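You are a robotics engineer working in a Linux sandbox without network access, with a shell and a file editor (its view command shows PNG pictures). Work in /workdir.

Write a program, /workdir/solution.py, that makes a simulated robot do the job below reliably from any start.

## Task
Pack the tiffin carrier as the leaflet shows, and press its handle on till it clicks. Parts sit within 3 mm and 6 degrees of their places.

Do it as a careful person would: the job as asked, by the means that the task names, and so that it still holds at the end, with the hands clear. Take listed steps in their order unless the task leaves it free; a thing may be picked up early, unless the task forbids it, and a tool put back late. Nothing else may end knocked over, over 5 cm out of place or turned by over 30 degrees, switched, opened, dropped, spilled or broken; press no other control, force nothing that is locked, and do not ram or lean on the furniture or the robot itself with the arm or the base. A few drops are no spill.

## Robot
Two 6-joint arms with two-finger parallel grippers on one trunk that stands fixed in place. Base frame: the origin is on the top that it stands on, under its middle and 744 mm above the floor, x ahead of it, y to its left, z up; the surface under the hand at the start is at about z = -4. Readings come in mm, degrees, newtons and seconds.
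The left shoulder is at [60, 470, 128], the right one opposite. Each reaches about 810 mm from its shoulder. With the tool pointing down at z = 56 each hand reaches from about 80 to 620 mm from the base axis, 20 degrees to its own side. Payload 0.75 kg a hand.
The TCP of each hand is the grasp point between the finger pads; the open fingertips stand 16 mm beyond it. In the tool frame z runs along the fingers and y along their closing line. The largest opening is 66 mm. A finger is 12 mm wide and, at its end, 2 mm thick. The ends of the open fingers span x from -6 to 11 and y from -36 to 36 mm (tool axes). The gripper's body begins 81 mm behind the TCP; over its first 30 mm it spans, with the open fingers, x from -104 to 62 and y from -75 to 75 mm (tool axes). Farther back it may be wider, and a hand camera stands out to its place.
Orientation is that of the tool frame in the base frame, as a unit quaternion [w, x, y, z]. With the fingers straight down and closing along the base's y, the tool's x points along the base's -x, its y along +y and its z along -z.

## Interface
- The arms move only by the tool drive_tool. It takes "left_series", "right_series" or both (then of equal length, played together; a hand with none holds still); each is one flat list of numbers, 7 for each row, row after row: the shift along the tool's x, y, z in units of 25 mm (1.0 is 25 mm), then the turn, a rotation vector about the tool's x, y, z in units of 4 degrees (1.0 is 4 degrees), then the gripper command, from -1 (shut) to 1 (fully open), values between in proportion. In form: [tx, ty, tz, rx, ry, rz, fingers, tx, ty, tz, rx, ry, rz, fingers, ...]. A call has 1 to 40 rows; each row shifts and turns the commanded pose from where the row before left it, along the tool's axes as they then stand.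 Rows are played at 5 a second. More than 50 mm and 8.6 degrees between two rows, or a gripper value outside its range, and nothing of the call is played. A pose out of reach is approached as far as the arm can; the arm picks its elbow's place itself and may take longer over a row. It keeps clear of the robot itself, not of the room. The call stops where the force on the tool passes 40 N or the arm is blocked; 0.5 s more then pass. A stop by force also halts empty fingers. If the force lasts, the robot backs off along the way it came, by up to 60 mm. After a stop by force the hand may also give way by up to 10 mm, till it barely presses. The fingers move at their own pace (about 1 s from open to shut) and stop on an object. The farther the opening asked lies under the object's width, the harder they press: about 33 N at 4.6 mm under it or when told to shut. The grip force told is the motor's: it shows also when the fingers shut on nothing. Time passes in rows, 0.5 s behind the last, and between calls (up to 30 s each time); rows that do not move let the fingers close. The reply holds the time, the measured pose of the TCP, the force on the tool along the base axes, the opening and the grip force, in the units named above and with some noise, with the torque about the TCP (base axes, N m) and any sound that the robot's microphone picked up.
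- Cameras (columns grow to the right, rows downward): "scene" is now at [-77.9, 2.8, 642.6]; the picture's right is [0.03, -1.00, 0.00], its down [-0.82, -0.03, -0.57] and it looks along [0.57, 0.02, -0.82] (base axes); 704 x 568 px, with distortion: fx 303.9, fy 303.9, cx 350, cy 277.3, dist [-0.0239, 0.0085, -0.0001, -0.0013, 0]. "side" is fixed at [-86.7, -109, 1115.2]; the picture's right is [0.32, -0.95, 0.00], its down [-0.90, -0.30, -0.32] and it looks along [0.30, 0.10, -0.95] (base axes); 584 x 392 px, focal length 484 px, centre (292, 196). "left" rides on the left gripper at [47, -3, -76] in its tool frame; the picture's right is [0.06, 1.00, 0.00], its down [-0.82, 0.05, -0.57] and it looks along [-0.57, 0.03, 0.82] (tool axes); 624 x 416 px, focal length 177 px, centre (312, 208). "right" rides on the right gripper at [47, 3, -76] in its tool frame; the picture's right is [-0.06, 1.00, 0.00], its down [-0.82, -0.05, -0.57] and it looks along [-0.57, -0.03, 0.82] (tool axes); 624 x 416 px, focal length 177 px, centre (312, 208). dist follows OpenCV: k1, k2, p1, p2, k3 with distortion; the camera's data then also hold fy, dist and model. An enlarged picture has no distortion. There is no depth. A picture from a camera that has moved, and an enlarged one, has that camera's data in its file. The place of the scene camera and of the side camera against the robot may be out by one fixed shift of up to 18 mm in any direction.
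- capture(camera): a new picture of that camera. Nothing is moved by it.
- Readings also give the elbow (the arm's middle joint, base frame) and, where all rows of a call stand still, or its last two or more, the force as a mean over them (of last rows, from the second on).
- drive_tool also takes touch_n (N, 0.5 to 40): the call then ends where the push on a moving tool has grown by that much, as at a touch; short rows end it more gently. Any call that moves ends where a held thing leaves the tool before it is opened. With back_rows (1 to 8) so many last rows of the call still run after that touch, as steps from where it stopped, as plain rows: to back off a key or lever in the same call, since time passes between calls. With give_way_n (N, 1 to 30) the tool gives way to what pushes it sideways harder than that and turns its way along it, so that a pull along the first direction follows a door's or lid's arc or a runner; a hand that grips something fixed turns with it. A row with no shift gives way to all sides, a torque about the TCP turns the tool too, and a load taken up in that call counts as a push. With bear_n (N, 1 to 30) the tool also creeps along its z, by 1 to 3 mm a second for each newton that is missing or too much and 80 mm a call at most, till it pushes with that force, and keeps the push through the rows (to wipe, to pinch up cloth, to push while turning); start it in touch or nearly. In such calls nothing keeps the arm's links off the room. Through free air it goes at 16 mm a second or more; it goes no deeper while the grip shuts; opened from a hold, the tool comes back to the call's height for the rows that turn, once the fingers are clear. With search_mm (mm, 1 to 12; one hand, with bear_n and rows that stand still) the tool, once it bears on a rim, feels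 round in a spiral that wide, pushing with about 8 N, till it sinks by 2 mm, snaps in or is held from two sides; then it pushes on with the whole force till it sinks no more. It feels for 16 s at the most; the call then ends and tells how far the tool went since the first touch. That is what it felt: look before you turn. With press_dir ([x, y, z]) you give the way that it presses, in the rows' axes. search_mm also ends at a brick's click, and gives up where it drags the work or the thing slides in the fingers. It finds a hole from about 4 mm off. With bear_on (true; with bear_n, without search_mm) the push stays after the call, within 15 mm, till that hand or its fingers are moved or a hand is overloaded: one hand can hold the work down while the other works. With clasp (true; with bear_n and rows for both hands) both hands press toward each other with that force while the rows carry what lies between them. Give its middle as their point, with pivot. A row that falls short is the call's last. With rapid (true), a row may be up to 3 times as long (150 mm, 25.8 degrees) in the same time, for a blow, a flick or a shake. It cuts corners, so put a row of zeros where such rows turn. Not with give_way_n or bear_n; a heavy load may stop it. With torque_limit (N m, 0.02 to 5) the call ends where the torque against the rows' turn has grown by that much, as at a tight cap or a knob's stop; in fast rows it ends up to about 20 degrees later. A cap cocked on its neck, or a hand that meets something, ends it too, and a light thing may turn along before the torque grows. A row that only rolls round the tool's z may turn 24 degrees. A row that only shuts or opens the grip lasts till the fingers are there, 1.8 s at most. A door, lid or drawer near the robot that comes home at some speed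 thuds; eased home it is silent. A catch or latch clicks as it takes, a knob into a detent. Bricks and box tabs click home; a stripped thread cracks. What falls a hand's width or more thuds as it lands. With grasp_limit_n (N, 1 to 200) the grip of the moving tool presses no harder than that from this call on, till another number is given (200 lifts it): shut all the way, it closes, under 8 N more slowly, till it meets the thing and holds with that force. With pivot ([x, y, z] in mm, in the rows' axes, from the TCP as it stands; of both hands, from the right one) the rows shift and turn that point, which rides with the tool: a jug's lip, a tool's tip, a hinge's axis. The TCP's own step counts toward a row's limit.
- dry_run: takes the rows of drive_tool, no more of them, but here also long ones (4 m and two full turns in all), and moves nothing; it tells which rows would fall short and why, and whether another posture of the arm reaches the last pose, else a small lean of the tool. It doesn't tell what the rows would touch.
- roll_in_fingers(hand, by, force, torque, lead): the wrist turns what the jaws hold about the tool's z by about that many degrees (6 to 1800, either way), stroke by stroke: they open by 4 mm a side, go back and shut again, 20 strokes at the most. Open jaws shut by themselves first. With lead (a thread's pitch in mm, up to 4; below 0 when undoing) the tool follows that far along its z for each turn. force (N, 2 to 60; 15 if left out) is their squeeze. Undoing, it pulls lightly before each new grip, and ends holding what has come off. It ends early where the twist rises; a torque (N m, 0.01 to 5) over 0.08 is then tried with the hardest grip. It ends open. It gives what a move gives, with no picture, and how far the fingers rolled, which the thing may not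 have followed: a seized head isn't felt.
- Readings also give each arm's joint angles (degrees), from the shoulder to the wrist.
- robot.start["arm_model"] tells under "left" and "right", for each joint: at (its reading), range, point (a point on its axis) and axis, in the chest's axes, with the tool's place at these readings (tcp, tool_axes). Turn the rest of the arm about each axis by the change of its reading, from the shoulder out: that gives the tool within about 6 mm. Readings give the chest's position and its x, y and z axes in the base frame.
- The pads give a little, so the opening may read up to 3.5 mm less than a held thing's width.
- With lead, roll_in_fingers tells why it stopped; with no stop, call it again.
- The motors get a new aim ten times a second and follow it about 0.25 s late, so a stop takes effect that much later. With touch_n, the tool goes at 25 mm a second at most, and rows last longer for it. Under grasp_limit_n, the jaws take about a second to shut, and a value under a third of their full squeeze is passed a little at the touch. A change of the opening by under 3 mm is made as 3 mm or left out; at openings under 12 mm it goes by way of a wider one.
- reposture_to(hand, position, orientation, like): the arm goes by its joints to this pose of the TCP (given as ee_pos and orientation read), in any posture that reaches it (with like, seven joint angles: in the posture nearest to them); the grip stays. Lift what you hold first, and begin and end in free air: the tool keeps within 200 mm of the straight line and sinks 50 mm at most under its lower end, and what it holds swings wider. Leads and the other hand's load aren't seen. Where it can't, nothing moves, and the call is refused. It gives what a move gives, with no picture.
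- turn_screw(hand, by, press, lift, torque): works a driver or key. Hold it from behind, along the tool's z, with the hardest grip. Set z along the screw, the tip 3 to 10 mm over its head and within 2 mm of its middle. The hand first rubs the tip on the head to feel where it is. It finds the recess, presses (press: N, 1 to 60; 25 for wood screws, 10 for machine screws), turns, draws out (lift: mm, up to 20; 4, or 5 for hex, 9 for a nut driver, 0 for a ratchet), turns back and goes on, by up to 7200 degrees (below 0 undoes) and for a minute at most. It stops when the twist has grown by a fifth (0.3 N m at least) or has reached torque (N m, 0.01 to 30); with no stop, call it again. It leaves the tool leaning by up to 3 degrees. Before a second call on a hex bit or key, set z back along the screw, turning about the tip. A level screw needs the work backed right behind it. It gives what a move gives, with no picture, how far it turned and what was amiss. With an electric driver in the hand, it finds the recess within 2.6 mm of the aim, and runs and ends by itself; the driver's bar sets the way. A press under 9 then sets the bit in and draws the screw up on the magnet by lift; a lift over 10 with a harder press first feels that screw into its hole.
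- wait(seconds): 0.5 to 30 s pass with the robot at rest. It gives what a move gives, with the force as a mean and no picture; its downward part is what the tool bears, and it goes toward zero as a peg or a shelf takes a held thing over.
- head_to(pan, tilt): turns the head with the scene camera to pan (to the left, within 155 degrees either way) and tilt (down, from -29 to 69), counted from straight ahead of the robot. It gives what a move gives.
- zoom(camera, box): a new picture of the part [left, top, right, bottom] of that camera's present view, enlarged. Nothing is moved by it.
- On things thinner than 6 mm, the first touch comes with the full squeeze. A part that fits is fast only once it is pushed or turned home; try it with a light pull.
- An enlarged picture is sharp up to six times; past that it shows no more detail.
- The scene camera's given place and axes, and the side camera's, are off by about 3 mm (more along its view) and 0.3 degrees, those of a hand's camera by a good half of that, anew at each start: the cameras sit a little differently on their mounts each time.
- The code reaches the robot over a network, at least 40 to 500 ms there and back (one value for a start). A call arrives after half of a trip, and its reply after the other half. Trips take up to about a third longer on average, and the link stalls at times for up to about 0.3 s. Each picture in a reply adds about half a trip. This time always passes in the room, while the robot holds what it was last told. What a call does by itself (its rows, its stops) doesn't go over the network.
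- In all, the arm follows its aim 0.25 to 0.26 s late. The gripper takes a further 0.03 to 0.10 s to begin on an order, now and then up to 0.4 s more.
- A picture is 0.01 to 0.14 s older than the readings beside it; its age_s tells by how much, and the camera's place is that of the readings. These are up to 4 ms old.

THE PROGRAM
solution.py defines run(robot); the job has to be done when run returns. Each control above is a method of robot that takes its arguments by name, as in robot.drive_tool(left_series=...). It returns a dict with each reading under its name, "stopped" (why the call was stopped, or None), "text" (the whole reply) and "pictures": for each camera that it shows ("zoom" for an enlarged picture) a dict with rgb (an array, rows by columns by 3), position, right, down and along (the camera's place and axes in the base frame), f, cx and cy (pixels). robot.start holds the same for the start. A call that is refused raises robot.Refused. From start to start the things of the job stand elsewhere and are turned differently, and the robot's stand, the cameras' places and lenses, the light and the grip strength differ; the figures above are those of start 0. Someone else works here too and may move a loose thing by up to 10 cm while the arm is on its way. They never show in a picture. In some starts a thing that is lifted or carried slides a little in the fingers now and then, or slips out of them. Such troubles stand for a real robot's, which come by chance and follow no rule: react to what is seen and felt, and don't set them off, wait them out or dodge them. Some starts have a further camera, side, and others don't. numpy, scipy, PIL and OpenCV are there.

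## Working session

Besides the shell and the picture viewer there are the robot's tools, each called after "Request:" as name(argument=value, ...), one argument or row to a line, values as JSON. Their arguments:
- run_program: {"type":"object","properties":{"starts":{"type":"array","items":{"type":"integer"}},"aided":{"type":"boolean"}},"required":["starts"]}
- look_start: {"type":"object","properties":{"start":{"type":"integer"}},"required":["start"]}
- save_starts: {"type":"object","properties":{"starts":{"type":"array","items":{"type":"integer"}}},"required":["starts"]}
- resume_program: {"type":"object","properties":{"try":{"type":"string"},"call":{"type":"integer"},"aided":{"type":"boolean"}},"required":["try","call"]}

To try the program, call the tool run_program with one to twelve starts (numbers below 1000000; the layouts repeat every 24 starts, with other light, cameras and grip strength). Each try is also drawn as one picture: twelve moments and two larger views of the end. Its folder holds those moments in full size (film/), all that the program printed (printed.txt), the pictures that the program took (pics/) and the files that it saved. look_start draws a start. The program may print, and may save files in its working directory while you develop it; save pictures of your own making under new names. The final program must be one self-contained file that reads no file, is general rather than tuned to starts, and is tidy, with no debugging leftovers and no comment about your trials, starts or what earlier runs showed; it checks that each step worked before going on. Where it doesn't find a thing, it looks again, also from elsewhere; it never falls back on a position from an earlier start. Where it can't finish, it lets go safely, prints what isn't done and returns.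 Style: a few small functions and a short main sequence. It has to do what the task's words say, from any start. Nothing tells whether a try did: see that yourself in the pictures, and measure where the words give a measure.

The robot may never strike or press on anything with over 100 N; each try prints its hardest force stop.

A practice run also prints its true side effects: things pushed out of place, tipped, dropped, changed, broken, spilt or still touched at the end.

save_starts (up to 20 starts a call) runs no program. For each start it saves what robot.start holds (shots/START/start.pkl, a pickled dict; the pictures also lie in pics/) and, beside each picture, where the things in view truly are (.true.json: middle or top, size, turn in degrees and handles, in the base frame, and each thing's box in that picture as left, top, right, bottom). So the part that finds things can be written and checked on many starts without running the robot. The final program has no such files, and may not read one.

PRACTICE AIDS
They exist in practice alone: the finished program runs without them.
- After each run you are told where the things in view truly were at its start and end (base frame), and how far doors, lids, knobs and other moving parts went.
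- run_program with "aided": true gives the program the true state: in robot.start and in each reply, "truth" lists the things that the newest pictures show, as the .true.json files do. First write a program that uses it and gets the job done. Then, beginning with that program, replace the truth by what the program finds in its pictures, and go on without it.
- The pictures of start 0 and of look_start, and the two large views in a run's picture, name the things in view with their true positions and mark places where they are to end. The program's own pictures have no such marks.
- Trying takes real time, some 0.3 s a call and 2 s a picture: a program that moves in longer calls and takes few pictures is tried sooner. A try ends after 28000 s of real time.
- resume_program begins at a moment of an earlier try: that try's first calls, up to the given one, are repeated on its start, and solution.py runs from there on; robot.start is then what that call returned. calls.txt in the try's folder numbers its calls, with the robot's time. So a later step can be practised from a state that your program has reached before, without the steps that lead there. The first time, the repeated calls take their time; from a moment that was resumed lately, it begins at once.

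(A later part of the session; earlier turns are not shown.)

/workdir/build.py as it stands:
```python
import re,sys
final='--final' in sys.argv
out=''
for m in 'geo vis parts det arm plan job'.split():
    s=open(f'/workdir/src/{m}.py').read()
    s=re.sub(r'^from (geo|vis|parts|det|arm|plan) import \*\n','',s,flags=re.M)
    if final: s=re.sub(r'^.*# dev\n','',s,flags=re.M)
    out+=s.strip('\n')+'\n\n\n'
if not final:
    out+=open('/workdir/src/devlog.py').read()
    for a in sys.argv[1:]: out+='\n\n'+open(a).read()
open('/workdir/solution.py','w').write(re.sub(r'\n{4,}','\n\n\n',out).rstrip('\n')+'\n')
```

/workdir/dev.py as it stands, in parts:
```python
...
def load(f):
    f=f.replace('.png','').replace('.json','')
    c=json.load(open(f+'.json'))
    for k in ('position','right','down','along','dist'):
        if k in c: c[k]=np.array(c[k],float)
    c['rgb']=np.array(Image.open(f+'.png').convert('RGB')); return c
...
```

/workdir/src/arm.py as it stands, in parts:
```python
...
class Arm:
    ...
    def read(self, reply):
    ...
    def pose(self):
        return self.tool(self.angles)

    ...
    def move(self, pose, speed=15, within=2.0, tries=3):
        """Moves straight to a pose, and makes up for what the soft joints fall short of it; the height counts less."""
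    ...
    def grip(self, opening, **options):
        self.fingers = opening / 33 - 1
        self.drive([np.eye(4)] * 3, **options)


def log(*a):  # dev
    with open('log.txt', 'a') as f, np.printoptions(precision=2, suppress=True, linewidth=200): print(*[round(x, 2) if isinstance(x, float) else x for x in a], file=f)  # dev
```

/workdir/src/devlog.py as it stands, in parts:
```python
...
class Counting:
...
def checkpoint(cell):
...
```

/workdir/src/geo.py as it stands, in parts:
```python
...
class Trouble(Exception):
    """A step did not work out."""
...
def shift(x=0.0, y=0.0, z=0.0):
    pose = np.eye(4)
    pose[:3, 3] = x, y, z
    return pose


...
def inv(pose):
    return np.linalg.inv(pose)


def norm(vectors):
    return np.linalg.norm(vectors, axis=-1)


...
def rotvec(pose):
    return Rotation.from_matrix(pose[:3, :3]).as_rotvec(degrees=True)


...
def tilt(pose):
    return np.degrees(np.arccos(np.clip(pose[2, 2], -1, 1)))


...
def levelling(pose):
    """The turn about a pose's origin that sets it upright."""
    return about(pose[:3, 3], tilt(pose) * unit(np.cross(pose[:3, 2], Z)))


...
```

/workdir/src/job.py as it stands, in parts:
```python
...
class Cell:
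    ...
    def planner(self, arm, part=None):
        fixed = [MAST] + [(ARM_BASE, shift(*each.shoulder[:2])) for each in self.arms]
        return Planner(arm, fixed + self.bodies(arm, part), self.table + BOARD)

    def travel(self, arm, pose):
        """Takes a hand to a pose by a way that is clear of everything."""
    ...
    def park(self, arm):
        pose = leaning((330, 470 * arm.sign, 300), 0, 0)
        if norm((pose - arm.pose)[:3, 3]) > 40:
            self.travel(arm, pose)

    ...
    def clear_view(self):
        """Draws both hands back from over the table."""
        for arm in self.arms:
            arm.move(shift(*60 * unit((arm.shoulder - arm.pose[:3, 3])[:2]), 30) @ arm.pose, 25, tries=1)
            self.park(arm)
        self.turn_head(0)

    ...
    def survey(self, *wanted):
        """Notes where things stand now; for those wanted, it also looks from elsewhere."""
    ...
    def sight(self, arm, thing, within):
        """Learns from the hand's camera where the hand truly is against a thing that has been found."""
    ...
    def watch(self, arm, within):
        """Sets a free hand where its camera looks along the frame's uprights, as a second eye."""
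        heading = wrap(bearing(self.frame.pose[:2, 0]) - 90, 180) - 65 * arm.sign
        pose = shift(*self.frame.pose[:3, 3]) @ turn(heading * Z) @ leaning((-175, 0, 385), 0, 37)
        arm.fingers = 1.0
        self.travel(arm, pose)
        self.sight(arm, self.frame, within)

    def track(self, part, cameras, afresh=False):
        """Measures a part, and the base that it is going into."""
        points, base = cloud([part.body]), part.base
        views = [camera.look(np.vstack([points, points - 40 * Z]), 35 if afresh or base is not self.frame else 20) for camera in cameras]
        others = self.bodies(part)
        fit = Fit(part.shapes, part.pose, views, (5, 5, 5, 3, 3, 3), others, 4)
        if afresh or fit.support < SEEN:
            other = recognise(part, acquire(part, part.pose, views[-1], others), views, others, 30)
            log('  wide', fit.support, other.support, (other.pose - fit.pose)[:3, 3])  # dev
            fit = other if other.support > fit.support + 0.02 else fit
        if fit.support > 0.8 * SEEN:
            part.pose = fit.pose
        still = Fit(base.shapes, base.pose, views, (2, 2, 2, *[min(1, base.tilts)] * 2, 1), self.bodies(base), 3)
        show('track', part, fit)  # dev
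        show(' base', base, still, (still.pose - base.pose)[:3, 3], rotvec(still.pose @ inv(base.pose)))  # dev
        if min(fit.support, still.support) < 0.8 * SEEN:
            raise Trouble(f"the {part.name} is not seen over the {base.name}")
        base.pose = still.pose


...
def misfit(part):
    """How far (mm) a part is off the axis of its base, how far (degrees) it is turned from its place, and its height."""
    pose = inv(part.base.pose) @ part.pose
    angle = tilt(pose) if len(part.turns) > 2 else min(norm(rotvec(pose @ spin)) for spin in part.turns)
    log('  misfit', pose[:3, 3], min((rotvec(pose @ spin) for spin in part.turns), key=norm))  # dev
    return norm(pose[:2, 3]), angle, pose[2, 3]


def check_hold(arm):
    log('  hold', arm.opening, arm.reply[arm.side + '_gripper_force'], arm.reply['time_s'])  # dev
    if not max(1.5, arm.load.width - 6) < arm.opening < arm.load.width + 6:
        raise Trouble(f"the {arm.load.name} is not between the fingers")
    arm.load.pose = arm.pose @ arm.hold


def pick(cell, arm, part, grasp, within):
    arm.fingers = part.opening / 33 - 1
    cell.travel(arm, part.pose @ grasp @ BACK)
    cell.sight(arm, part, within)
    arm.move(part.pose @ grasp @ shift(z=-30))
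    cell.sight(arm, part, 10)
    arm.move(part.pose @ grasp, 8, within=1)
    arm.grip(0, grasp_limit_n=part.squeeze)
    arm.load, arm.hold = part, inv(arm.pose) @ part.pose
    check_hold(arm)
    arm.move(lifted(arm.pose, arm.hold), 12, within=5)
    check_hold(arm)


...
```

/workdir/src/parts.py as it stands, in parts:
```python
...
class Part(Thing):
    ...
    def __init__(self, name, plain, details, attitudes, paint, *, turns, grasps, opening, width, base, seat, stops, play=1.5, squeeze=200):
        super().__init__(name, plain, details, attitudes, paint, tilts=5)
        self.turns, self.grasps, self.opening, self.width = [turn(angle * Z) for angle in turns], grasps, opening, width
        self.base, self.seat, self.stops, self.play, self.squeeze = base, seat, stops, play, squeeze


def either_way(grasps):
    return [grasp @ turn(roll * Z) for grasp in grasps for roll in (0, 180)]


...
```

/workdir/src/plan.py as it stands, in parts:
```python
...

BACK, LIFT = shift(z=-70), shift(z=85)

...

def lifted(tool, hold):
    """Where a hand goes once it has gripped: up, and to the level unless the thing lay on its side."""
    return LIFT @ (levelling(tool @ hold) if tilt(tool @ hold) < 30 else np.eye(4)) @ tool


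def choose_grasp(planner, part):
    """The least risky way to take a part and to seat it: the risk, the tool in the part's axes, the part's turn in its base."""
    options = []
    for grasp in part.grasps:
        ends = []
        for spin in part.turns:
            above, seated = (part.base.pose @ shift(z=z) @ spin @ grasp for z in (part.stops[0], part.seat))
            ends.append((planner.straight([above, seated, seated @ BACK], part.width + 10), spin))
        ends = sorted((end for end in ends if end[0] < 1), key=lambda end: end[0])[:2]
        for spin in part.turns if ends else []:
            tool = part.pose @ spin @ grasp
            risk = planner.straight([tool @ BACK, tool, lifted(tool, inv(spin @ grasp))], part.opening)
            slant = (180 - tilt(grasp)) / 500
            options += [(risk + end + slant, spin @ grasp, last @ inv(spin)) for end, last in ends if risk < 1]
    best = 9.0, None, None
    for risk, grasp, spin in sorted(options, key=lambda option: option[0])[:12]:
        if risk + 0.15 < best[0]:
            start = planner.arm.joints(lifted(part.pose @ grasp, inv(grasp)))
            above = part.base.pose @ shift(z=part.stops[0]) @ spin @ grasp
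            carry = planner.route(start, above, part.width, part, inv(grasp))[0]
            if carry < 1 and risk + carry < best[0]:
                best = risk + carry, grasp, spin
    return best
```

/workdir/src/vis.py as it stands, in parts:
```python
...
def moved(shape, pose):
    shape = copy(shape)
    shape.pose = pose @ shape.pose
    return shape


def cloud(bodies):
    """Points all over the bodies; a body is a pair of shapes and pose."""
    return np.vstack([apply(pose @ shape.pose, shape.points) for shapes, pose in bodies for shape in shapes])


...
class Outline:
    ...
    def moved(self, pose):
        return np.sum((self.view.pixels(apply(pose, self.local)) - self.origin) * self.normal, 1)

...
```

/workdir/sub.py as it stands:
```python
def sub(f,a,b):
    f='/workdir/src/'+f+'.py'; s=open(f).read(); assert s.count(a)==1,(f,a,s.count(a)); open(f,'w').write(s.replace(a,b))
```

```bash
cd /workdir && python3 - <<'EOF'
from sub import sub
s=open('src/job.py').read()
a=s.index('def pick(')
s=s[:a]+'''def pick(cell, arm, part, grasp):
    arm.fingers = part.opening / 33 - 1
    cell.travel(arm, part.pose @ grasp @ BACK)
    cell.sight(arm, part, 30)
    arm.move(part.pose @ grasp @ shift(z=-30))
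    cell.sight(arm, part, 8)
    arm.move(part.pose @ grasp, 8, within=1.2)
    arm.grip(0, grasp_limit_n=part.squeeze)
    arm.load, arm.hold = part, inv(arm.pose) @ part.pose
    check_hold(arm)
    arm.move(lifted(part) @ inv(arm.hold), 12, within=5)
    check_hold(arm)


def let_go(arm):
    arm.grip(min(66, arm.load.width + 12))
    arm.load = arm.hold = None
    arm.move(arm.pose @ BACK, 10, tries=1)


def measure(cell, arm, afresh=False):
    """Sees how the held part lies in the fingers and over its base."""
    check_hold(arm)
    cell.track(arm, arm.load, afresh)
    log('  inhand', (inv(arm.load.pose) @ arm.pose)[:3, 3], (arm.load.pose - arm.pose @ arm.hold)[:3, 3], rotvec(arm.load.pose @ inv(arm.pose @ arm.hold)))  # dev
    arm.hold = inv(arm.pose) @ arm.load.pose
    return misfit(arm.load)


def lower(cell, arm, part, spin):
    """Brings the part over its base and down into it, setting it right by the pictures at each stop."""
    def aim(height):
        return part.base.pose @ shift(z=height) @ spin @ inv(arm.hold)

    cell.travel(arm, aim(part.stops[0] + 10))
    measure(cell, arm, afresh=True)
    for height in part.stops:
        for _ in range(4):
            arm.move(aim(height), 10, within=0.6 * part.play)
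            if max(measure(cell, arm)[:2]) < part.play:
                break
    arm.move(aim(part.seat - 3), 5, tries=1)
    measure(cell, arm)
    if part.name == 'handle':
        for _ in range(10):
            arm.move(aim(part.seat - 6), 5, tries=1)
            measure(cell, arm)
            if arm.clicked: break


def back_off(cell):
    """Sets down what is held where it came from, and gets the hands out of the way."""
    for arm in cell.arms:
        part = arm.load
        if part and arm.opening > 1.5:
            part.pose = arm.pose @ arm.hold
            if part.over_base():
                arm.move(lifted(part) @ inv(arm.hold), 10, tries=1)
            part.pose = part.home
            cell.travel(arm, lifted(part) @ inv(arm.hold))
            arm.move(part.pose @ inv(arm.hold), 8, tries=2)
        if part:
            let_go(arm)
        elif cell.planner(arm).risk([arm.angles]) > 0.4:
            arm.move(arm.pose @ BACK, tries=1)
    for arm in cell.arms:
        cell.park(arm)


def try_packing(cell, part):
    cell.survey(part, part.base)
    arm = max(cell.arms, key=lambda arm: arm.sign * part.pose[1, 3])
    risk, grasp, spin = choose_grasp(cell.planner(arm, part), part)
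    log('=====', part.name, arm.side, risk, 'lean', 180 - tilt(grasp), grasp[:3, 3], 'up', grasp[2, 0] < 0.01)  # dev
    if not part.over_base():
        part.home = part.pose
    if part.base is cell.frame:
        cell.watch(arm.other, 40)
    pick(cell, arm, part, grasp)
    lower(cell, arm, part, spin)
    let_go(arm)
    cell.track(arm, part)
    misfit(part)


def pack(cell, part):
    for _ in range(3):
        try:
            try_packing(cell, part)
        except Trouble as trouble:
            print(f"{trouble}; trying again")
            log('TROUBLE', trouble)  # dev
        else:
            cell.loose.remove(part)
            part.base.plain += [moved(shape, inv(part.base.pose) @ part.pose) for shape in part.plain]
            return
        finally:
            back_off(cell)
    raise Trouble(f"the {part.name} would not go into its place")


def run(robot):
    robot = Counting(robot)  # dev
    cell = Cell(robot)
    cell.clear_view()
    for part in cell.parts:
        checkpoint(cell)  # dev
        pack(cell, part)
'''
s=s.replace('''    def track(self, part, cameras, afresh=False):
        """Measures a part, and the base that it is going into."""
        points, base = cloud([part.body]), part.base
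''','''    def track(self, arm, part, afresh=False):
        """Measures the part that an arm is placing, and the base that it is going into."""
        points, base = cloud([part.body]), part.base
        cameras = [self.scene, arm.other.camera] if base is self.frame else [arm.camera]
''')
open('src/job.py','w').write(s)
sub('plan','''def lifted(tool, hold):
    """Where a hand goes once it has gripped: up, and to the level unless the thing lay on its side."""
    return LIFT @ (levelling(tool @ hold) if tilt(tool @ hold) < 30 else np.eye(4)) @ tool''','''def lifted(part):
    """Where a part goes once it is gripped: up and out of its base, and to the level unless it lay on its side."""
    rise = part.base.pose[2, 3] + part.stops[0] + 10 - part.pose[2, 3] if part.over_base() else 85
    return shift(z=rise) @ (levelling(part.pose) if tilt(part.pose) < 30 else np.eye(4)) @ part.pose''')
sub('plan','BACK, LIFT = shift(z=-70), shift(z=85)','BACK = shift(z=-70)')
sub('plan','lifted(tool, inv(spin @ grasp))]','lifted(part) @ spin @ grasp]')
sub('plan','lifted(part.pose @ grasp, inv(grasp))','lifted(part) @ grasp')
sub('parts','''play, squeeze

''','''play, squeeze

    def over_base(self):
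        return norm((self.pose - self.base.pose)[:2, 3]) < 50

''')
EOF
cat > L.sh <<'EOF'
#!/bin/bash
# L.sh RUN [from-pattern]: compact log
f=$(ls -d /workdir/runs/$1*|head -1)/log.txt
sed -n "/${2:-.}/,/${3:-NEVER}/p" $f | sed 's/  */ /g; s/\[ /[/g; s/ \]/]/g; s/\. / /g; s/\.\]/]/g' | cut -c1-220
EOF
chmod +x L.sh; python3 build.py && python3 -c "import solution" && ./L.sh 012 ==== | grep -v " hold\|base" | cut -c1-150 | head -70
```

```text
===== yellow pot right 0.48 lean 48.0 [39.76 35.8 -1] up True
travel left [317.13 175.78 374.92] risk 0.1 [0.61 -15.48 93.49 -0.46 102.46 0.63] [-41.17 -11.88 82.28 -15.66 75.96 24.99]
#10 sight frame sup 0.74 [(818, 0.74)] [7.84 -1.81 -1.38] [0.48 -2.29 0.55] [7.84 -1.81 -1.38] [0.48 -2.29 0.55] | true [380 15 124] -91.0 0 err [-3.5
 mend left [-0 -0.03 -0.17 -1.14 -1.51 0.69] [7.14 3.42 -6.62] [0.16 -0.28 0.08]
travel right [278.09 -357.55 105.57] risk 0.13 [0.11 -15.65 92.56 -0.24 102.97 0.05] [62.53 -8.29 138.62 -47.37 74.63 130.31]
#11 sight yellow pot sup 0.67 [(323, 0.68)] [4.51 -1.34 -1.87] [1.94 1.03 -1.13] [4.51 -1.34 -1.87] [1.94 1.03 -1.13] | true [272 -433 32] 4.0 0 err [
 mend right [-0.14 0.19 0.18 1.62 0.4 -1.23] [9.58 1.93 1.7] [0.27 0.2 -0.14]
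 move right [-0.37 0.54 0.19] [0.08 -0.04 0.15] [0.17 -0.1 0.04 0.01 -0.01 0.03] [-1.4, 2.4, 4.9]
#12 sight yellow pot sup 0.66 [(279, 0.66)] [0.16 -0.1 -0.49] [-0.05 -0.22 -0.04] [4.79 -1.93 -2.09] [1.89 0.68 -0.96] | true [272 -433 32] 4.0 0 err 
 mend right [-0.15 0.21 0.19 1.67 0.46 -1.32] [9.91 2.11 1.26] [0.12 -0.01 -0.1]
 move right [0.46 -0.11 0.25] [0.18 0.13 0.14] [-0.22 -0.22 0.01 0.02 -0.25 -0.38] [-0.8, 1.9, 4.3]
 move right [-0.95 -0.1 -5.8] [-0.33 0.54 -0.47] [0.01 1.05 0.28 0.21 -0.26 0.79] [1.0, 0.3, -9.8]
travel right [353.51 58.82 339.92] risk 0.09 [51.48 -16.24 138.59 -49.95 73.19 118.29] [68.37 25.38 45 -22.12 67.6 29.06]
 wide 0.63 0.63 [0.01 -0.02 -0]
#13 track yellow pot sup 0.63 [(40, 0.54), (264, 0.67)] | true [376 17 309] 90.0 2 err [7 2.7 -3.6] -0.7
 inhand [43.91 37.57 -1.34] [-0.67 -0.27 0.62]
 misfit [3.65 4.24 344.24] [-0.04 1.94 1.26]
 move right [0.62 1.89 -4.91] [-0.86 0.09 0.17] [0.03 0.82 -0.68 0.03 0.56 -0.49] [7.2, 20.4, 6.6]
 move right [1.07 0.03 0.37] [-0.02 -0.16 -0.02] [-0.07 0.11 -0.21 -0.08 0.01 -0.12] [6.3, 19.3, 7.3]
 move right [0.27 -1.39 0.08] [0.24 0.15 -0.3] [-0.08 -0.36 0.59 -0.04 -0.26 0.45] [7.0, 19.0, 7.0]
#15 track yellow pot sup 0.6 [(33, 0.42), (264, 0.64)] | true [380 14 307] 88.0 0 err [7.3 1.9 -4.2] -0.2
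 inhand [43.41 37.56 -1.9] [-0.06 -0.34 0.08]
 misfit [-1.03 -0.11 341.63] [-0.19 -0.2 -0.22]
 move right [0.89 1.03 0.22] [0.17 -0.02 -0.25] [-0 0.28 -0.42 -0.15 0.08 0.29] [7.1, 17.7, 2.8]
 move right [-0.01 -0.79 0.02] [0.01 -0.02 -0.23] [0.03 -0.12 0.2 -0.24 0.03 0.34] [6.7, 16.8, 3.4]
#17 track yellow pot sup 0.66 [(15, 0.49), (252, 0.7)] | true [380 15 257] 88.0 0 err [6.6 1.6 -4.4] -0.2
 inhand [42.37 37.38 -2.16] [0.08 -0.28 -0.06]
 misfit [0.23 0.55 291.54] [-0.35 0.01 -0.33]
 move right [-1.08 0.07 1.21] [-0.03 -0.16 0.28] [0.1 -0.17 0.07 0 -0.02 -0.25] [6.0, 16.1, 1.9]
 move right [-0.98 -0.03 1.21] [0.13 -0.05 0.08] [0.09 -0.19 0.12 -0.03 -0.06 0.05] [-3.2, -6.6, -7.8]
 move right [0.09 -0.79 2.9] [0.11 0.11 -0.26] [-0.02 -0.14 -0.35 0.14 0.49 0.02] [-4.6, -10.8, -8.5]
#19 track yellow pot sup 0.63 [(26, 0.23), (236, 0.71)] | true [380 14 219] 89.0 0 err [6.5 2.1 -4.1] -1.1
 inhand [41.48 37.09 -2.03] [-0.16 -0.22 0.12]
 misfit [-0.06 0.08 253.65] [0.04 0.01 -0.03]
 move right [2.19 -0.96 4.19] [0.24 0.04 -0.14] [-0.29 -0.25 -0.36 0.55 0.24 -0.59] [-0.8, 3.1, 2.5]
 move right [0.63 0.47 -0.1] [0.03 -0.09 0.14] [-0.07 0.08 -0.07 0.02 -0.16 -0.18] [1.6, 1.6, 2.5]
#21 track yellow pot sup 0.67 [(36, 0.63), (225, 0.7)] | true [381 16 158] 89.0 0 err [6 1 -4] -0.9
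 inhand [40.69 36.85 -1.83] [-0.27 -0.17 -0.03]
 misfit [1.17 -0.21 192.84] [-0.32 0.24 0.15]
 move right [-0.32 -0.15 -0.34] [-0.12 -0.36 0.07] [0.12 -0.01 0.19 -0.79 -0.02 0.53] [0.8, 2.7, 1.4]
#23 track yellow pot sup 0.63 [(56, 0.6), (215, 0.66)] | true [380 16 100] 89.0 0 err [5.9 0.7 -4.4] -0.9
 inhand [39.46 36.41 -1.97] [-0.06 -0.07 0.13]
 misfit [1.18 0.59 134.21] [-0.4 0.11 0.17]
 move right [0.51 0.35 0.96] [-0.12 0.12 0.32] [-0.15 -0.05 -0.21 1.11 -0.1 -1.43] [0.1, 3.5, 1.5]
#25 track yellow pot sup 0.62 [(67, 0.53), (219, 0.66)] | true [381 16 42] 89.0 0 err [5.9 0.3 -3.7] -0.7
 inhand [38.94 36.43 -1.79] [0.16 -0.32 0.04]
 misfit [1.08 -0.76 76.93] [-0.3 0.08 0.32]
 move right [0.08 -0.57 2.46] [0.59 -0.05 -0.11] [-0.06 -0.42 0.45 -0.93 -0.36 1.21] [-0.1, -2.6, 2.2]
#27 track yellow pot sup 0.62 [(73, 0.51), (209, 0.68)] | true [381 15 27] 89.0 1 err [5.4 0.1 -3.6] -0.9
 inhand [38.42 36.36 -1.57] [-0.85 -0.88 0.23]
 misfit [0.14 0.01 62.57] [-0.89 0.2 0.14]
 move right [1.11 1.84 -1.24] [-0.87 -0.83 0.73] [0.06 0.53 -0.55 -0.27 0.31 -1.1] [4.7, 9.8, -3.8]
#29 track yellow pot sup 0.62 [(133, 0.58), (307, 0.65)] | true [381 15 27] 89.0 0 err [5.2 -0 -3.8] -0.8
 misfit [-0.12 -0.35 62.33] [0.12 -0.05 0.25]
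CHECKPOINT 60
travel left [330 470 300] risk 0.17 [-42.15 -11.87 81.58 -15.27 74.93 24.51] [-0.88 -16.27 92.05 0.16 104.5 -0.93]
travel right [330 -470 300] risk 0.15 [71.37 20.59 101.04 -56.31 26.5 77.61] [-0.58 -17.31 94.53 0.12 102.79 -0.45]
#31 inspect frame sup 0.7 [(965, 0.7)] 1 | true [380 15 124] -92.0 0 err [6.5 0.7 -3.8] 0.2
#32 inspect green pot sup 0.72 [(380, 0.73)] 0.95099777 | true [414 226 32] -95.0 0 err [6.5 0.5 -5.6] -0.5
===== green pot left 0.64 lean 48.0 [-39.76 35.8 -1] up True
travel right [306.96 -141.42 374.67] risk 0.11 [-2.75 -16.88 94.75 1.91 102.66 -2.27] [50.07 -10.78 81.49 8.34 73.22 -12.88]
#33 sight frame sup 0.58 [(871, 0.58)] [1.74 -2.41 2.63] [0.12 -0.04 -0.07] [7.65 1.97 0.74] [-1.39 0.47 -0.84] | true [380 15 124] -92.0 0 err [4.1 3
 mend right [-0.39 0.2 0.03 1.59 0.37 -1.59] [9.78 0.61 2.57] [-0.03 0.18 -0.06]
travel left [346.23 229.27 101.07] risk 0.21 [-0.36 -16.05 91.77 -0.92 104.18 -0.19] [-36.89 -12.36 142.17 -70.61 8.48 77.11]
#34 sight green pot sup 0.16 [(255, 0.17)] [-3.24 32.67 -18.3] [-5.72 -0.92 -0.37] [9.18 37.98 -22.36] [-7.02 -1.89 -0.72] | true [379 312 32] -96.0 0
```

Request:
run_program(
  starts=[1],
  aided=true,
)

```text
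start 1: the program crashed; ended at 402 s after 252 calls; force stops 0; side effects: none; picture: runs/013_start1/film.png
truly, at the start (base frame, mm): tiffin frame middle [380.0, 15.0, 124.0], turned -91.0 degrees; yellow tiffin pot middle [272.0, -433.0, 32.0], turned 4.0 degrees; green tiffin pot middle [414.0, 226.0, 32.0], turned -95.0 degrees; blue tiffin pot middle [357.0, -154.0, 32.0], turned -74.0 degrees; pink tiffin pot middle [226.0, 434.0, 32.0], turned 65.0 degrees; chilli sauce cup middle [431.0, 391.0, 20.0], turned -52.0 degrees; tiffin lid middle [165.0, -149.0, 18.0], turned -111.0 degrees; carrying handle middle [258.0, 221.0, 32.0], turned -5.0 degrees; tiffin parts board middle [363.0, -261.0, -2.0], turned -72.0 degrees; tiffin parts board middle [336.0, 299.0, -2.0], turned -95.0 degrees; tiffin leaflet middle [604.0, 38.0, 126.0], turned -86.0 degrees
truly, at the end (base frame, mm): tiffin frame middle [380.0, 15.0, 124.0], turned -91.0 degrees; yellow tiffin pot middle [380.0, 15.0, 27.0], turned 89.0 degrees; green tiffin pot middle [381.0, 15.0, 77.0], turned -92.0 degrees; blue tiffin pot middle [382.0, 14.0, 127.0], turned -91.0 degrees; pink tiffin pot middle [227.0, 433.0, 32.0], turned 64.0 degrees; chilli sauce cup middle [422.0, 391.0, 20.0], turned -53.0 degrees; tiffin lid middle [165.0, -149.0, 18.0], turned -111.0 degrees; carrying handle middle [258.0, 221.0, 32.0], turned -5.0 degrees; tiffin parts board middle [336.0, 299.0, -2.0], turned -95.0 degrees; tiffin parts board middle [363.0, -261.0, -2.0], turned -72.0 degrees
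the sauce cup is not seen over the pink pot; trying again
the sauce cup is not where it was; trying again
the sauce cup is not seen over the pink pot; trying again
Traceback (most recent call last):
  File "solution.py", line 1014, in run
    pack(cell, part)
    ~~~~^^^^^^^^^^^^
  File "solution.py", line 1005, in pack
    raise Trouble(f"the {part.name} would not go into its place")
<run_path>.Trouble: the sauce cup would not go into its place
```

```bash
cd /workdir && ls && ls runs && wc -l src/*.py
```

```text
L.sh
a.txt
b.txt
build.py
calib.py
dev.py
lay.py
mont.py
pics
runs
shots
solution.py
src
src_old
start0
sub.py
t1.py
t2.py
t3.py
x1.py
003_start1
004_start1
005_start1
006_start1
007_start0
007_start11
007_start13
007_start14
007_start15
007_start18
007_start22
007_start23
007_start30
007_start4
007_start5
007_start7
008_start1
009_start1
009_start2
009_start3
009_start8
010_start1
011_start1
012_start1
013_start1
  142 src/arm.py
   73 src/arm0.py
  111 src/det.py
   57 src/devlog.py
   90 src/geo.py
  264 src/job.py
   88 src/parts.py
   94 src/plan.py
  232 src/vis.py
   16 src/x0.py
 1167 total
```

```bash
cd /workdir && cat src/job.py
```

```text
from det import *
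from plan import *


# ---------------------------------------------------------------- the robot and what it knows of the table

SEEN = 0.42
MAST = [Drum(45, (0, 600), count=24)], shift(-10)
ARM_BASE = [Drum(75, (0, 170), count=40), block((-100, 100), (-100, 100), (0, 20), 6)]


class Cell:
    def __init__(self, robot):
        self.robot, self.scene = robot, Camera(robot, "scene")
        self.arms = [Arm(robot, side) for side in ("left", "right")]
        for arm, other in zip(self.arms, self.arms[::-1]):
            arm.camera, arm.other = Camera(robot, arm.side, arm), other
        self.frame = Thing("frame", FOOT, UPRIGHTS)
        self.leaflet = Thing("leaflet", PANELS, attitudes=[[turn(angle * Z) @ turn(27 * Y) for angle in range(-20, 21, 2)]], tilts=3)
        self.parts = packing_list(self.frame)
        self.loose = [self.frame, self.leaflet, *self.parts]

    @property
    def table(self):
        return 0.0 if self.frame.pose is None else self.frame.pose[2, 3]

    def bodies(self, *without):
        """All that is known to stand or hang over the table, but for the things and arms named."""
        things = [thing.body for thing in self.loose if thing.pose is not None and thing not in without]
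        arms = [body for arm in self.arms if arm not in without for body in arm.bodies()]
        return things + arms

    def planner(self, arm, part=None):
        fixed = [MAST] + [(ARM_BASE, shift(*each.shoulder[:2])) for each in self.arms]
        return Planner(arm, fixed + self.bodies(arm, part), self.table + BOARD)

    def travel(self, arm, pose):
        """Takes a hand to a pose by a way that is clear of everything."""
        opening = max(arm.opening, 33 * (arm.fingers + 1))
        risk, path = self.planner(arm, arm.load).route(arm.angles, pose, opening, arm.load, arm.hold)
        log('travel', arm.side, pose[:3, 3], 'risk', risk, arm.angles, arm.joints(pose))  # dev
        if risk >= 1:
            raise Trouble(f"the {arm.side} arm has no clear way")
        arm.follow(path, 30 if arm.load else 42)

    def park(self, arm):
        pose = leaning((330, 470 * arm.sign, 300), 0, 0)
        if norm((pose - arm.pose)[:3, 3]) > 40:
            self.travel(arm, pose)

    def turn_head(self, pan):
        self.robot.head_to(pan=pan, tilt=55)
        self.scene.note(self.robot.capture(camera="scene"))

    def clear_view(self):
        """Draws both hands back from over the table."""
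        for arm in self.arms:
            arm.move(shift(*60 * unit((arm.shoulder - arm.pose[:3, 3])[:2]), 30) @ arm.pose, 25, tries=1)
            self.park(arm)
        self.turn_head(0)

    def inspect(self, thing, camera, guess):
        """Looks closely whether the thing stands at the guess."""
        view, others = camera.look(cloud([(thing.shapes, guess)]), 30), self.bodies(thing)
        fit = recognise(thing, [guess], [view], others, 90)
        colour = 1 if not thing.paint else view.sample(view.pixels(painted_points(thing, fit.pose, view.eye))[None], paint_map(view, *thing.paint[1:])).mean()
        show('inspect', thing, fit, colour)  # dev
        if fit.support > SEEN and colour > 0.35:
            thing.pose = fit.pose
            return True

    def seek(self, thing, camera, views, closely):
        """Looks for a thing where it last stood, then all over the views."""
        if thing.pose is not None:
            scores = [score for view in views for score, _ in sweep(view, thing, [thing.pose], 4)]
            if max(scores, default=0) > 0.2 and (not closely or self.inspect(thing, camera, thing.pose)):
                return True
        tiles = np.array(list(product(range(130, 600, 140), range(-630, 631, 140), [self.table])))
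        taken = self.bodies(thing, self.leaflet, *self.arms)
        for attitudes in thing.attitudes:
            found = [item for view in views for item in sweep(view, thing, [shift(*tile) @ attitude for tile in tiles[view.shows(tiles, -40)] for attitude in attitudes], 72)]
            found = [(score, pose) for score, pose in found if all(norm((pose - place)[:2, 3]) > 45 for _, place in taken)]
            if any(self.inspect(thing, camera, guess) for guess in best_places(found, 3, 25)):
                return True

    def survey(self, *wanted):
        """Notes where things stand now; for those wanted, it also looks from elsewhere."""
        missing = [thing for thing in self.loose if all(thing is not arm.load for arm in self.arms)]
        for camera, pan in [(self.scene, 0), (self.scene, 25), (self.scene, -25), *[(arm.camera, 0) for arm in self.arms]]:
            if pan:
                self.turn_head(pan)
            views = camera.overview()
            missing = [thing for thing in missing if not self.seek(thing, camera, views, thing in wanted) and thing in wanted]
            if pan:
                self.turn_head(0)
            if not missing:
                return
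        raise Trouble(f"the {missing[0].name} is not to be seen")

    def sight(self, arm, thing, within):
        """Learns from the hand's camera where the hand truly is against a thing that has been found."""
        view, others = arm.camera.look(cloud([thing.body]), 30), self.bodies(thing)
        guesses = acquire(thing, thing.pose, view, others) if within > 10 else [thing.pose]
        fit = best_fit(Fit(thing.shapes, guess, [view], (15, 15, 15, 3, 3, 3), others, 7) for guess in guesses)
        true = thing.pose @ inv(fit.pose) @ arm.pose
        show('sight', thing, fit, (true - arm.pose)[:3, 3], rotvec(inv(arm.pose) @ true), (true - arm.reading)[:3, 3], rotvec(inv(arm.reading) @ true))  # dev
        if fit.support < SEEN or norm((true - arm.pose)[:3, 3]) > within:
            raise Trouble(f"the {thing.name} is not where it was")
        arm.mend(true)

    def watch(self, arm, within):
        """Sets a free hand where its camera looks along the frame's uprights, as a second eye."""
        heading = wrap(bearing(self.frame.pose[:2, 0]) - 90, 180) - 65 * arm.sign
        pose = shift(*self.frame.pose[:3, 3]) @ turn(heading * Z) @ leaning((-175, 0, 385), 0, 37)
        arm.fingers = 1.0
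        self.travel(arm, pose)
        self.sight(arm, self.frame, within)

    def track(self, arm, part, afresh=False):
        """Measures the part that an arm is placing, and the base that it is going into."""
        points, base = cloud([part.body]), part.base
        cameras = [self.scene, arm.other.camera] if base is self.frame else [arm.camera]
        views = [camera.look(np.vstack([points, points - 40 * Z]), 35 if afresh or base is not self.frame else 20) for camera in cameras]
        others = self.bodies(part)
        fit = Fit(part.shapes, part.pose, views, (5, 5, 5, 3, 3, 3), others, 4)
        if afresh or fit.support < SEEN:
            other = recognise(part, acquire(part, part.pose, views[-1], others), views, others, 30)
            log('  wide', fit.support, other.support, (other.pose - fit.pose)[:3, 3])  # dev
            fit = other if other.support > fit.support + 0.02 else fit
        if fit.support > 0.8 * SEEN:
            part.pose = fit.pose
        still = Fit(base.shapes, base.pose, views, (2, 2, 2, *[min(1, base.tilts)] * 2, 1), self.bodies(base), 3)
        show('track', part, fit)  # dev
        show(' base', base, still, (still.pose - base.pose)[:3, 3], rotvec(still.pose @ inv(base.pose)))  # dev
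        if min(fit.support, still.support) < 0.8 * SEEN:
            raise Trouble(f"the {part.name} is not seen over the {base.name}")
        base.pose = still.pose


# ---------------------------------------------------------------- the steps of packing a part

def misfit(part):
    """How far (mm) a part is off the axis of its base, how far (degrees) it is turned from its place, and its height."""
    pose = inv(part.base.pose) @ part.pose
    angle = tilt(pose) if len(part.turns) > 2 else min(norm(rotvec(pose @ spin)) for spin in part.turns)
    log('  misfit', pose[:3, 3], min((rotvec(pose @ spin) for spin in part.turns), key=norm))  # dev
    return norm(pose[:2, 3]), angle, pose[2, 3]


def check_hold(arm):
    log('  hold', arm.opening, arm.reply[arm.side + '_gripper_force'], arm.reply['time_s'])  # dev
    if not max(1.5, arm.load.width - 6) < arm.opening < arm.load.width + 6:
        raise Trouble(f"the {arm.load.name} is not between the fingers")
    arm.load.pose = arm.pose @ arm.hold


def pick(cell, arm, part, grasp):
    arm.fingers = part.opening / 33 - 1
    cell.travel(arm, part.pose @ grasp @ BACK)
    cell.sight(arm, part, 30)
    arm.move(part.pose @ grasp @ shift(z=-30))
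    cell.sight(arm, part, 8)
    arm.move(part.pose @ grasp, 8, within=1.2)
    arm.grip(0, grasp_limit_n=part.squeeze)
    arm.load, arm.hold = part, inv(arm.pose) @ part.pose
    check_hold(arm)
    arm.move(lifted(part) @ inv(arm.hold), 12, within=5)
    check_hold(arm)


def let_go(arm):
    arm.grip(min(66, arm.load.width + 12))
    arm.load = arm.hold = None
    arm.move(arm.pose @ BACK, 10, tries=1)


def measure(cell, arm, afresh=False):
    """Sees how the held part lies in the fingers and over its base."""
    check_hold(arm)
    cell.track(arm, arm.load, afresh)
    log('  inhand', (inv(arm.load.pose) @ arm.pose)[:3, 3], (arm.load.pose - arm.pose @ arm.hold)[:3, 3], rotvec(arm.load.pose @ inv(arm.pose @ arm.hold)))  # dev
    arm.hold = inv(arm.pose) @ arm.load.pose
    return misfit(arm.load)


def lower(cell, arm, part, spin):
    """Brings the part over its base and down into it, setting it right by the pictures at each stop."""
    def aim(height):
        return part.base.pose @ shift(z=height) @ spin @ inv(arm.hold)

    cell.travel(arm, aim(part.stops[0] + 10))
    measure(cell, arm, afresh=True)
    for height in part.stops:
        for _ in range(4):
            arm.move(aim(height), 10, within=0.6 * part.play)
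            if max(measure(cell, arm)[:2]) < part.play:
                break
    arm.move(aim(part.seat - 3), 5, tries=1)
    measure(cell, arm)
    if part.name == 'handle':
        for _ in range(10):
            arm.move(aim(part.seat - 6), 5, tries=1)
            measure(cell, arm)
            if arm.clicked: break


def back_off(cell):
    """Sets down what is held where it came from, and gets the hands out of the way."""
    for arm in cell.arms:
        part = arm.load
        if part and arm.opening > 1.5:
            part.pose = arm.pose @ arm.hold
            if part.over_base():
                arm.move(lifted(part) @ inv(arm.hold), 10, tries=1)
            part.pose = part.home
            cell.travel(arm, lifted(part) @ inv(arm.hold))
            arm.move(part.pose @ inv(arm.hold), 8, tries=2)
        if part:
            let_go(arm)
        elif cell.planner(arm).risk([arm.angles]) > 0.4:
            arm.move(arm.pose @ BACK, tries=1)
    for arm in cell.arms:
        cell.park(arm)


def try_packing(cell, part):
    cell.survey(part, part.base)
    arm = max(cell.arms, key=lambda arm: arm.sign * part.pose[1, 3])
    risk, grasp, spin = choose_grasp(cell.planner(arm, part), part)
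    log('=====', part.name, arm.side, risk, 'lean', 180 - tilt(grasp), grasp[:3, 3], 'up', grasp[2, 0] < 0.01)  # dev
    if not part.over_base():
        part.home = part.pose
    if part.base is cell.frame:
        cell.watch(arm.other, 40)
    pick(cell, arm, part, grasp)
    lower(cell, arm, part, spin)
    let_go(arm)
    cell.track(arm, part)
    misfit(part)


def pack(cell, part):
    for _ in range(3):
        try:
            try_packing(cell, part)
        except Trouble as trouble:
            print(f"{trouble}; trying again")
            log('TROUBLE', trouble)  # dev
        else:
            cell.loose.remove(part)
            part.base.plain += [moved(shape, inv(part.base.pose) @ part.pose) for shape in part.plain]
            return
        finally:
            back_off(cell)
    raise Trouble(f"the {part.name} would not go into its place")


def run(robot):
    robot = Counting(robot)  # dev
    cell = Cell(robot)
    cell.clear_view()
    for part in cell.parts:
        checkpoint(cell)  # dev
        pack(cell, part)
```

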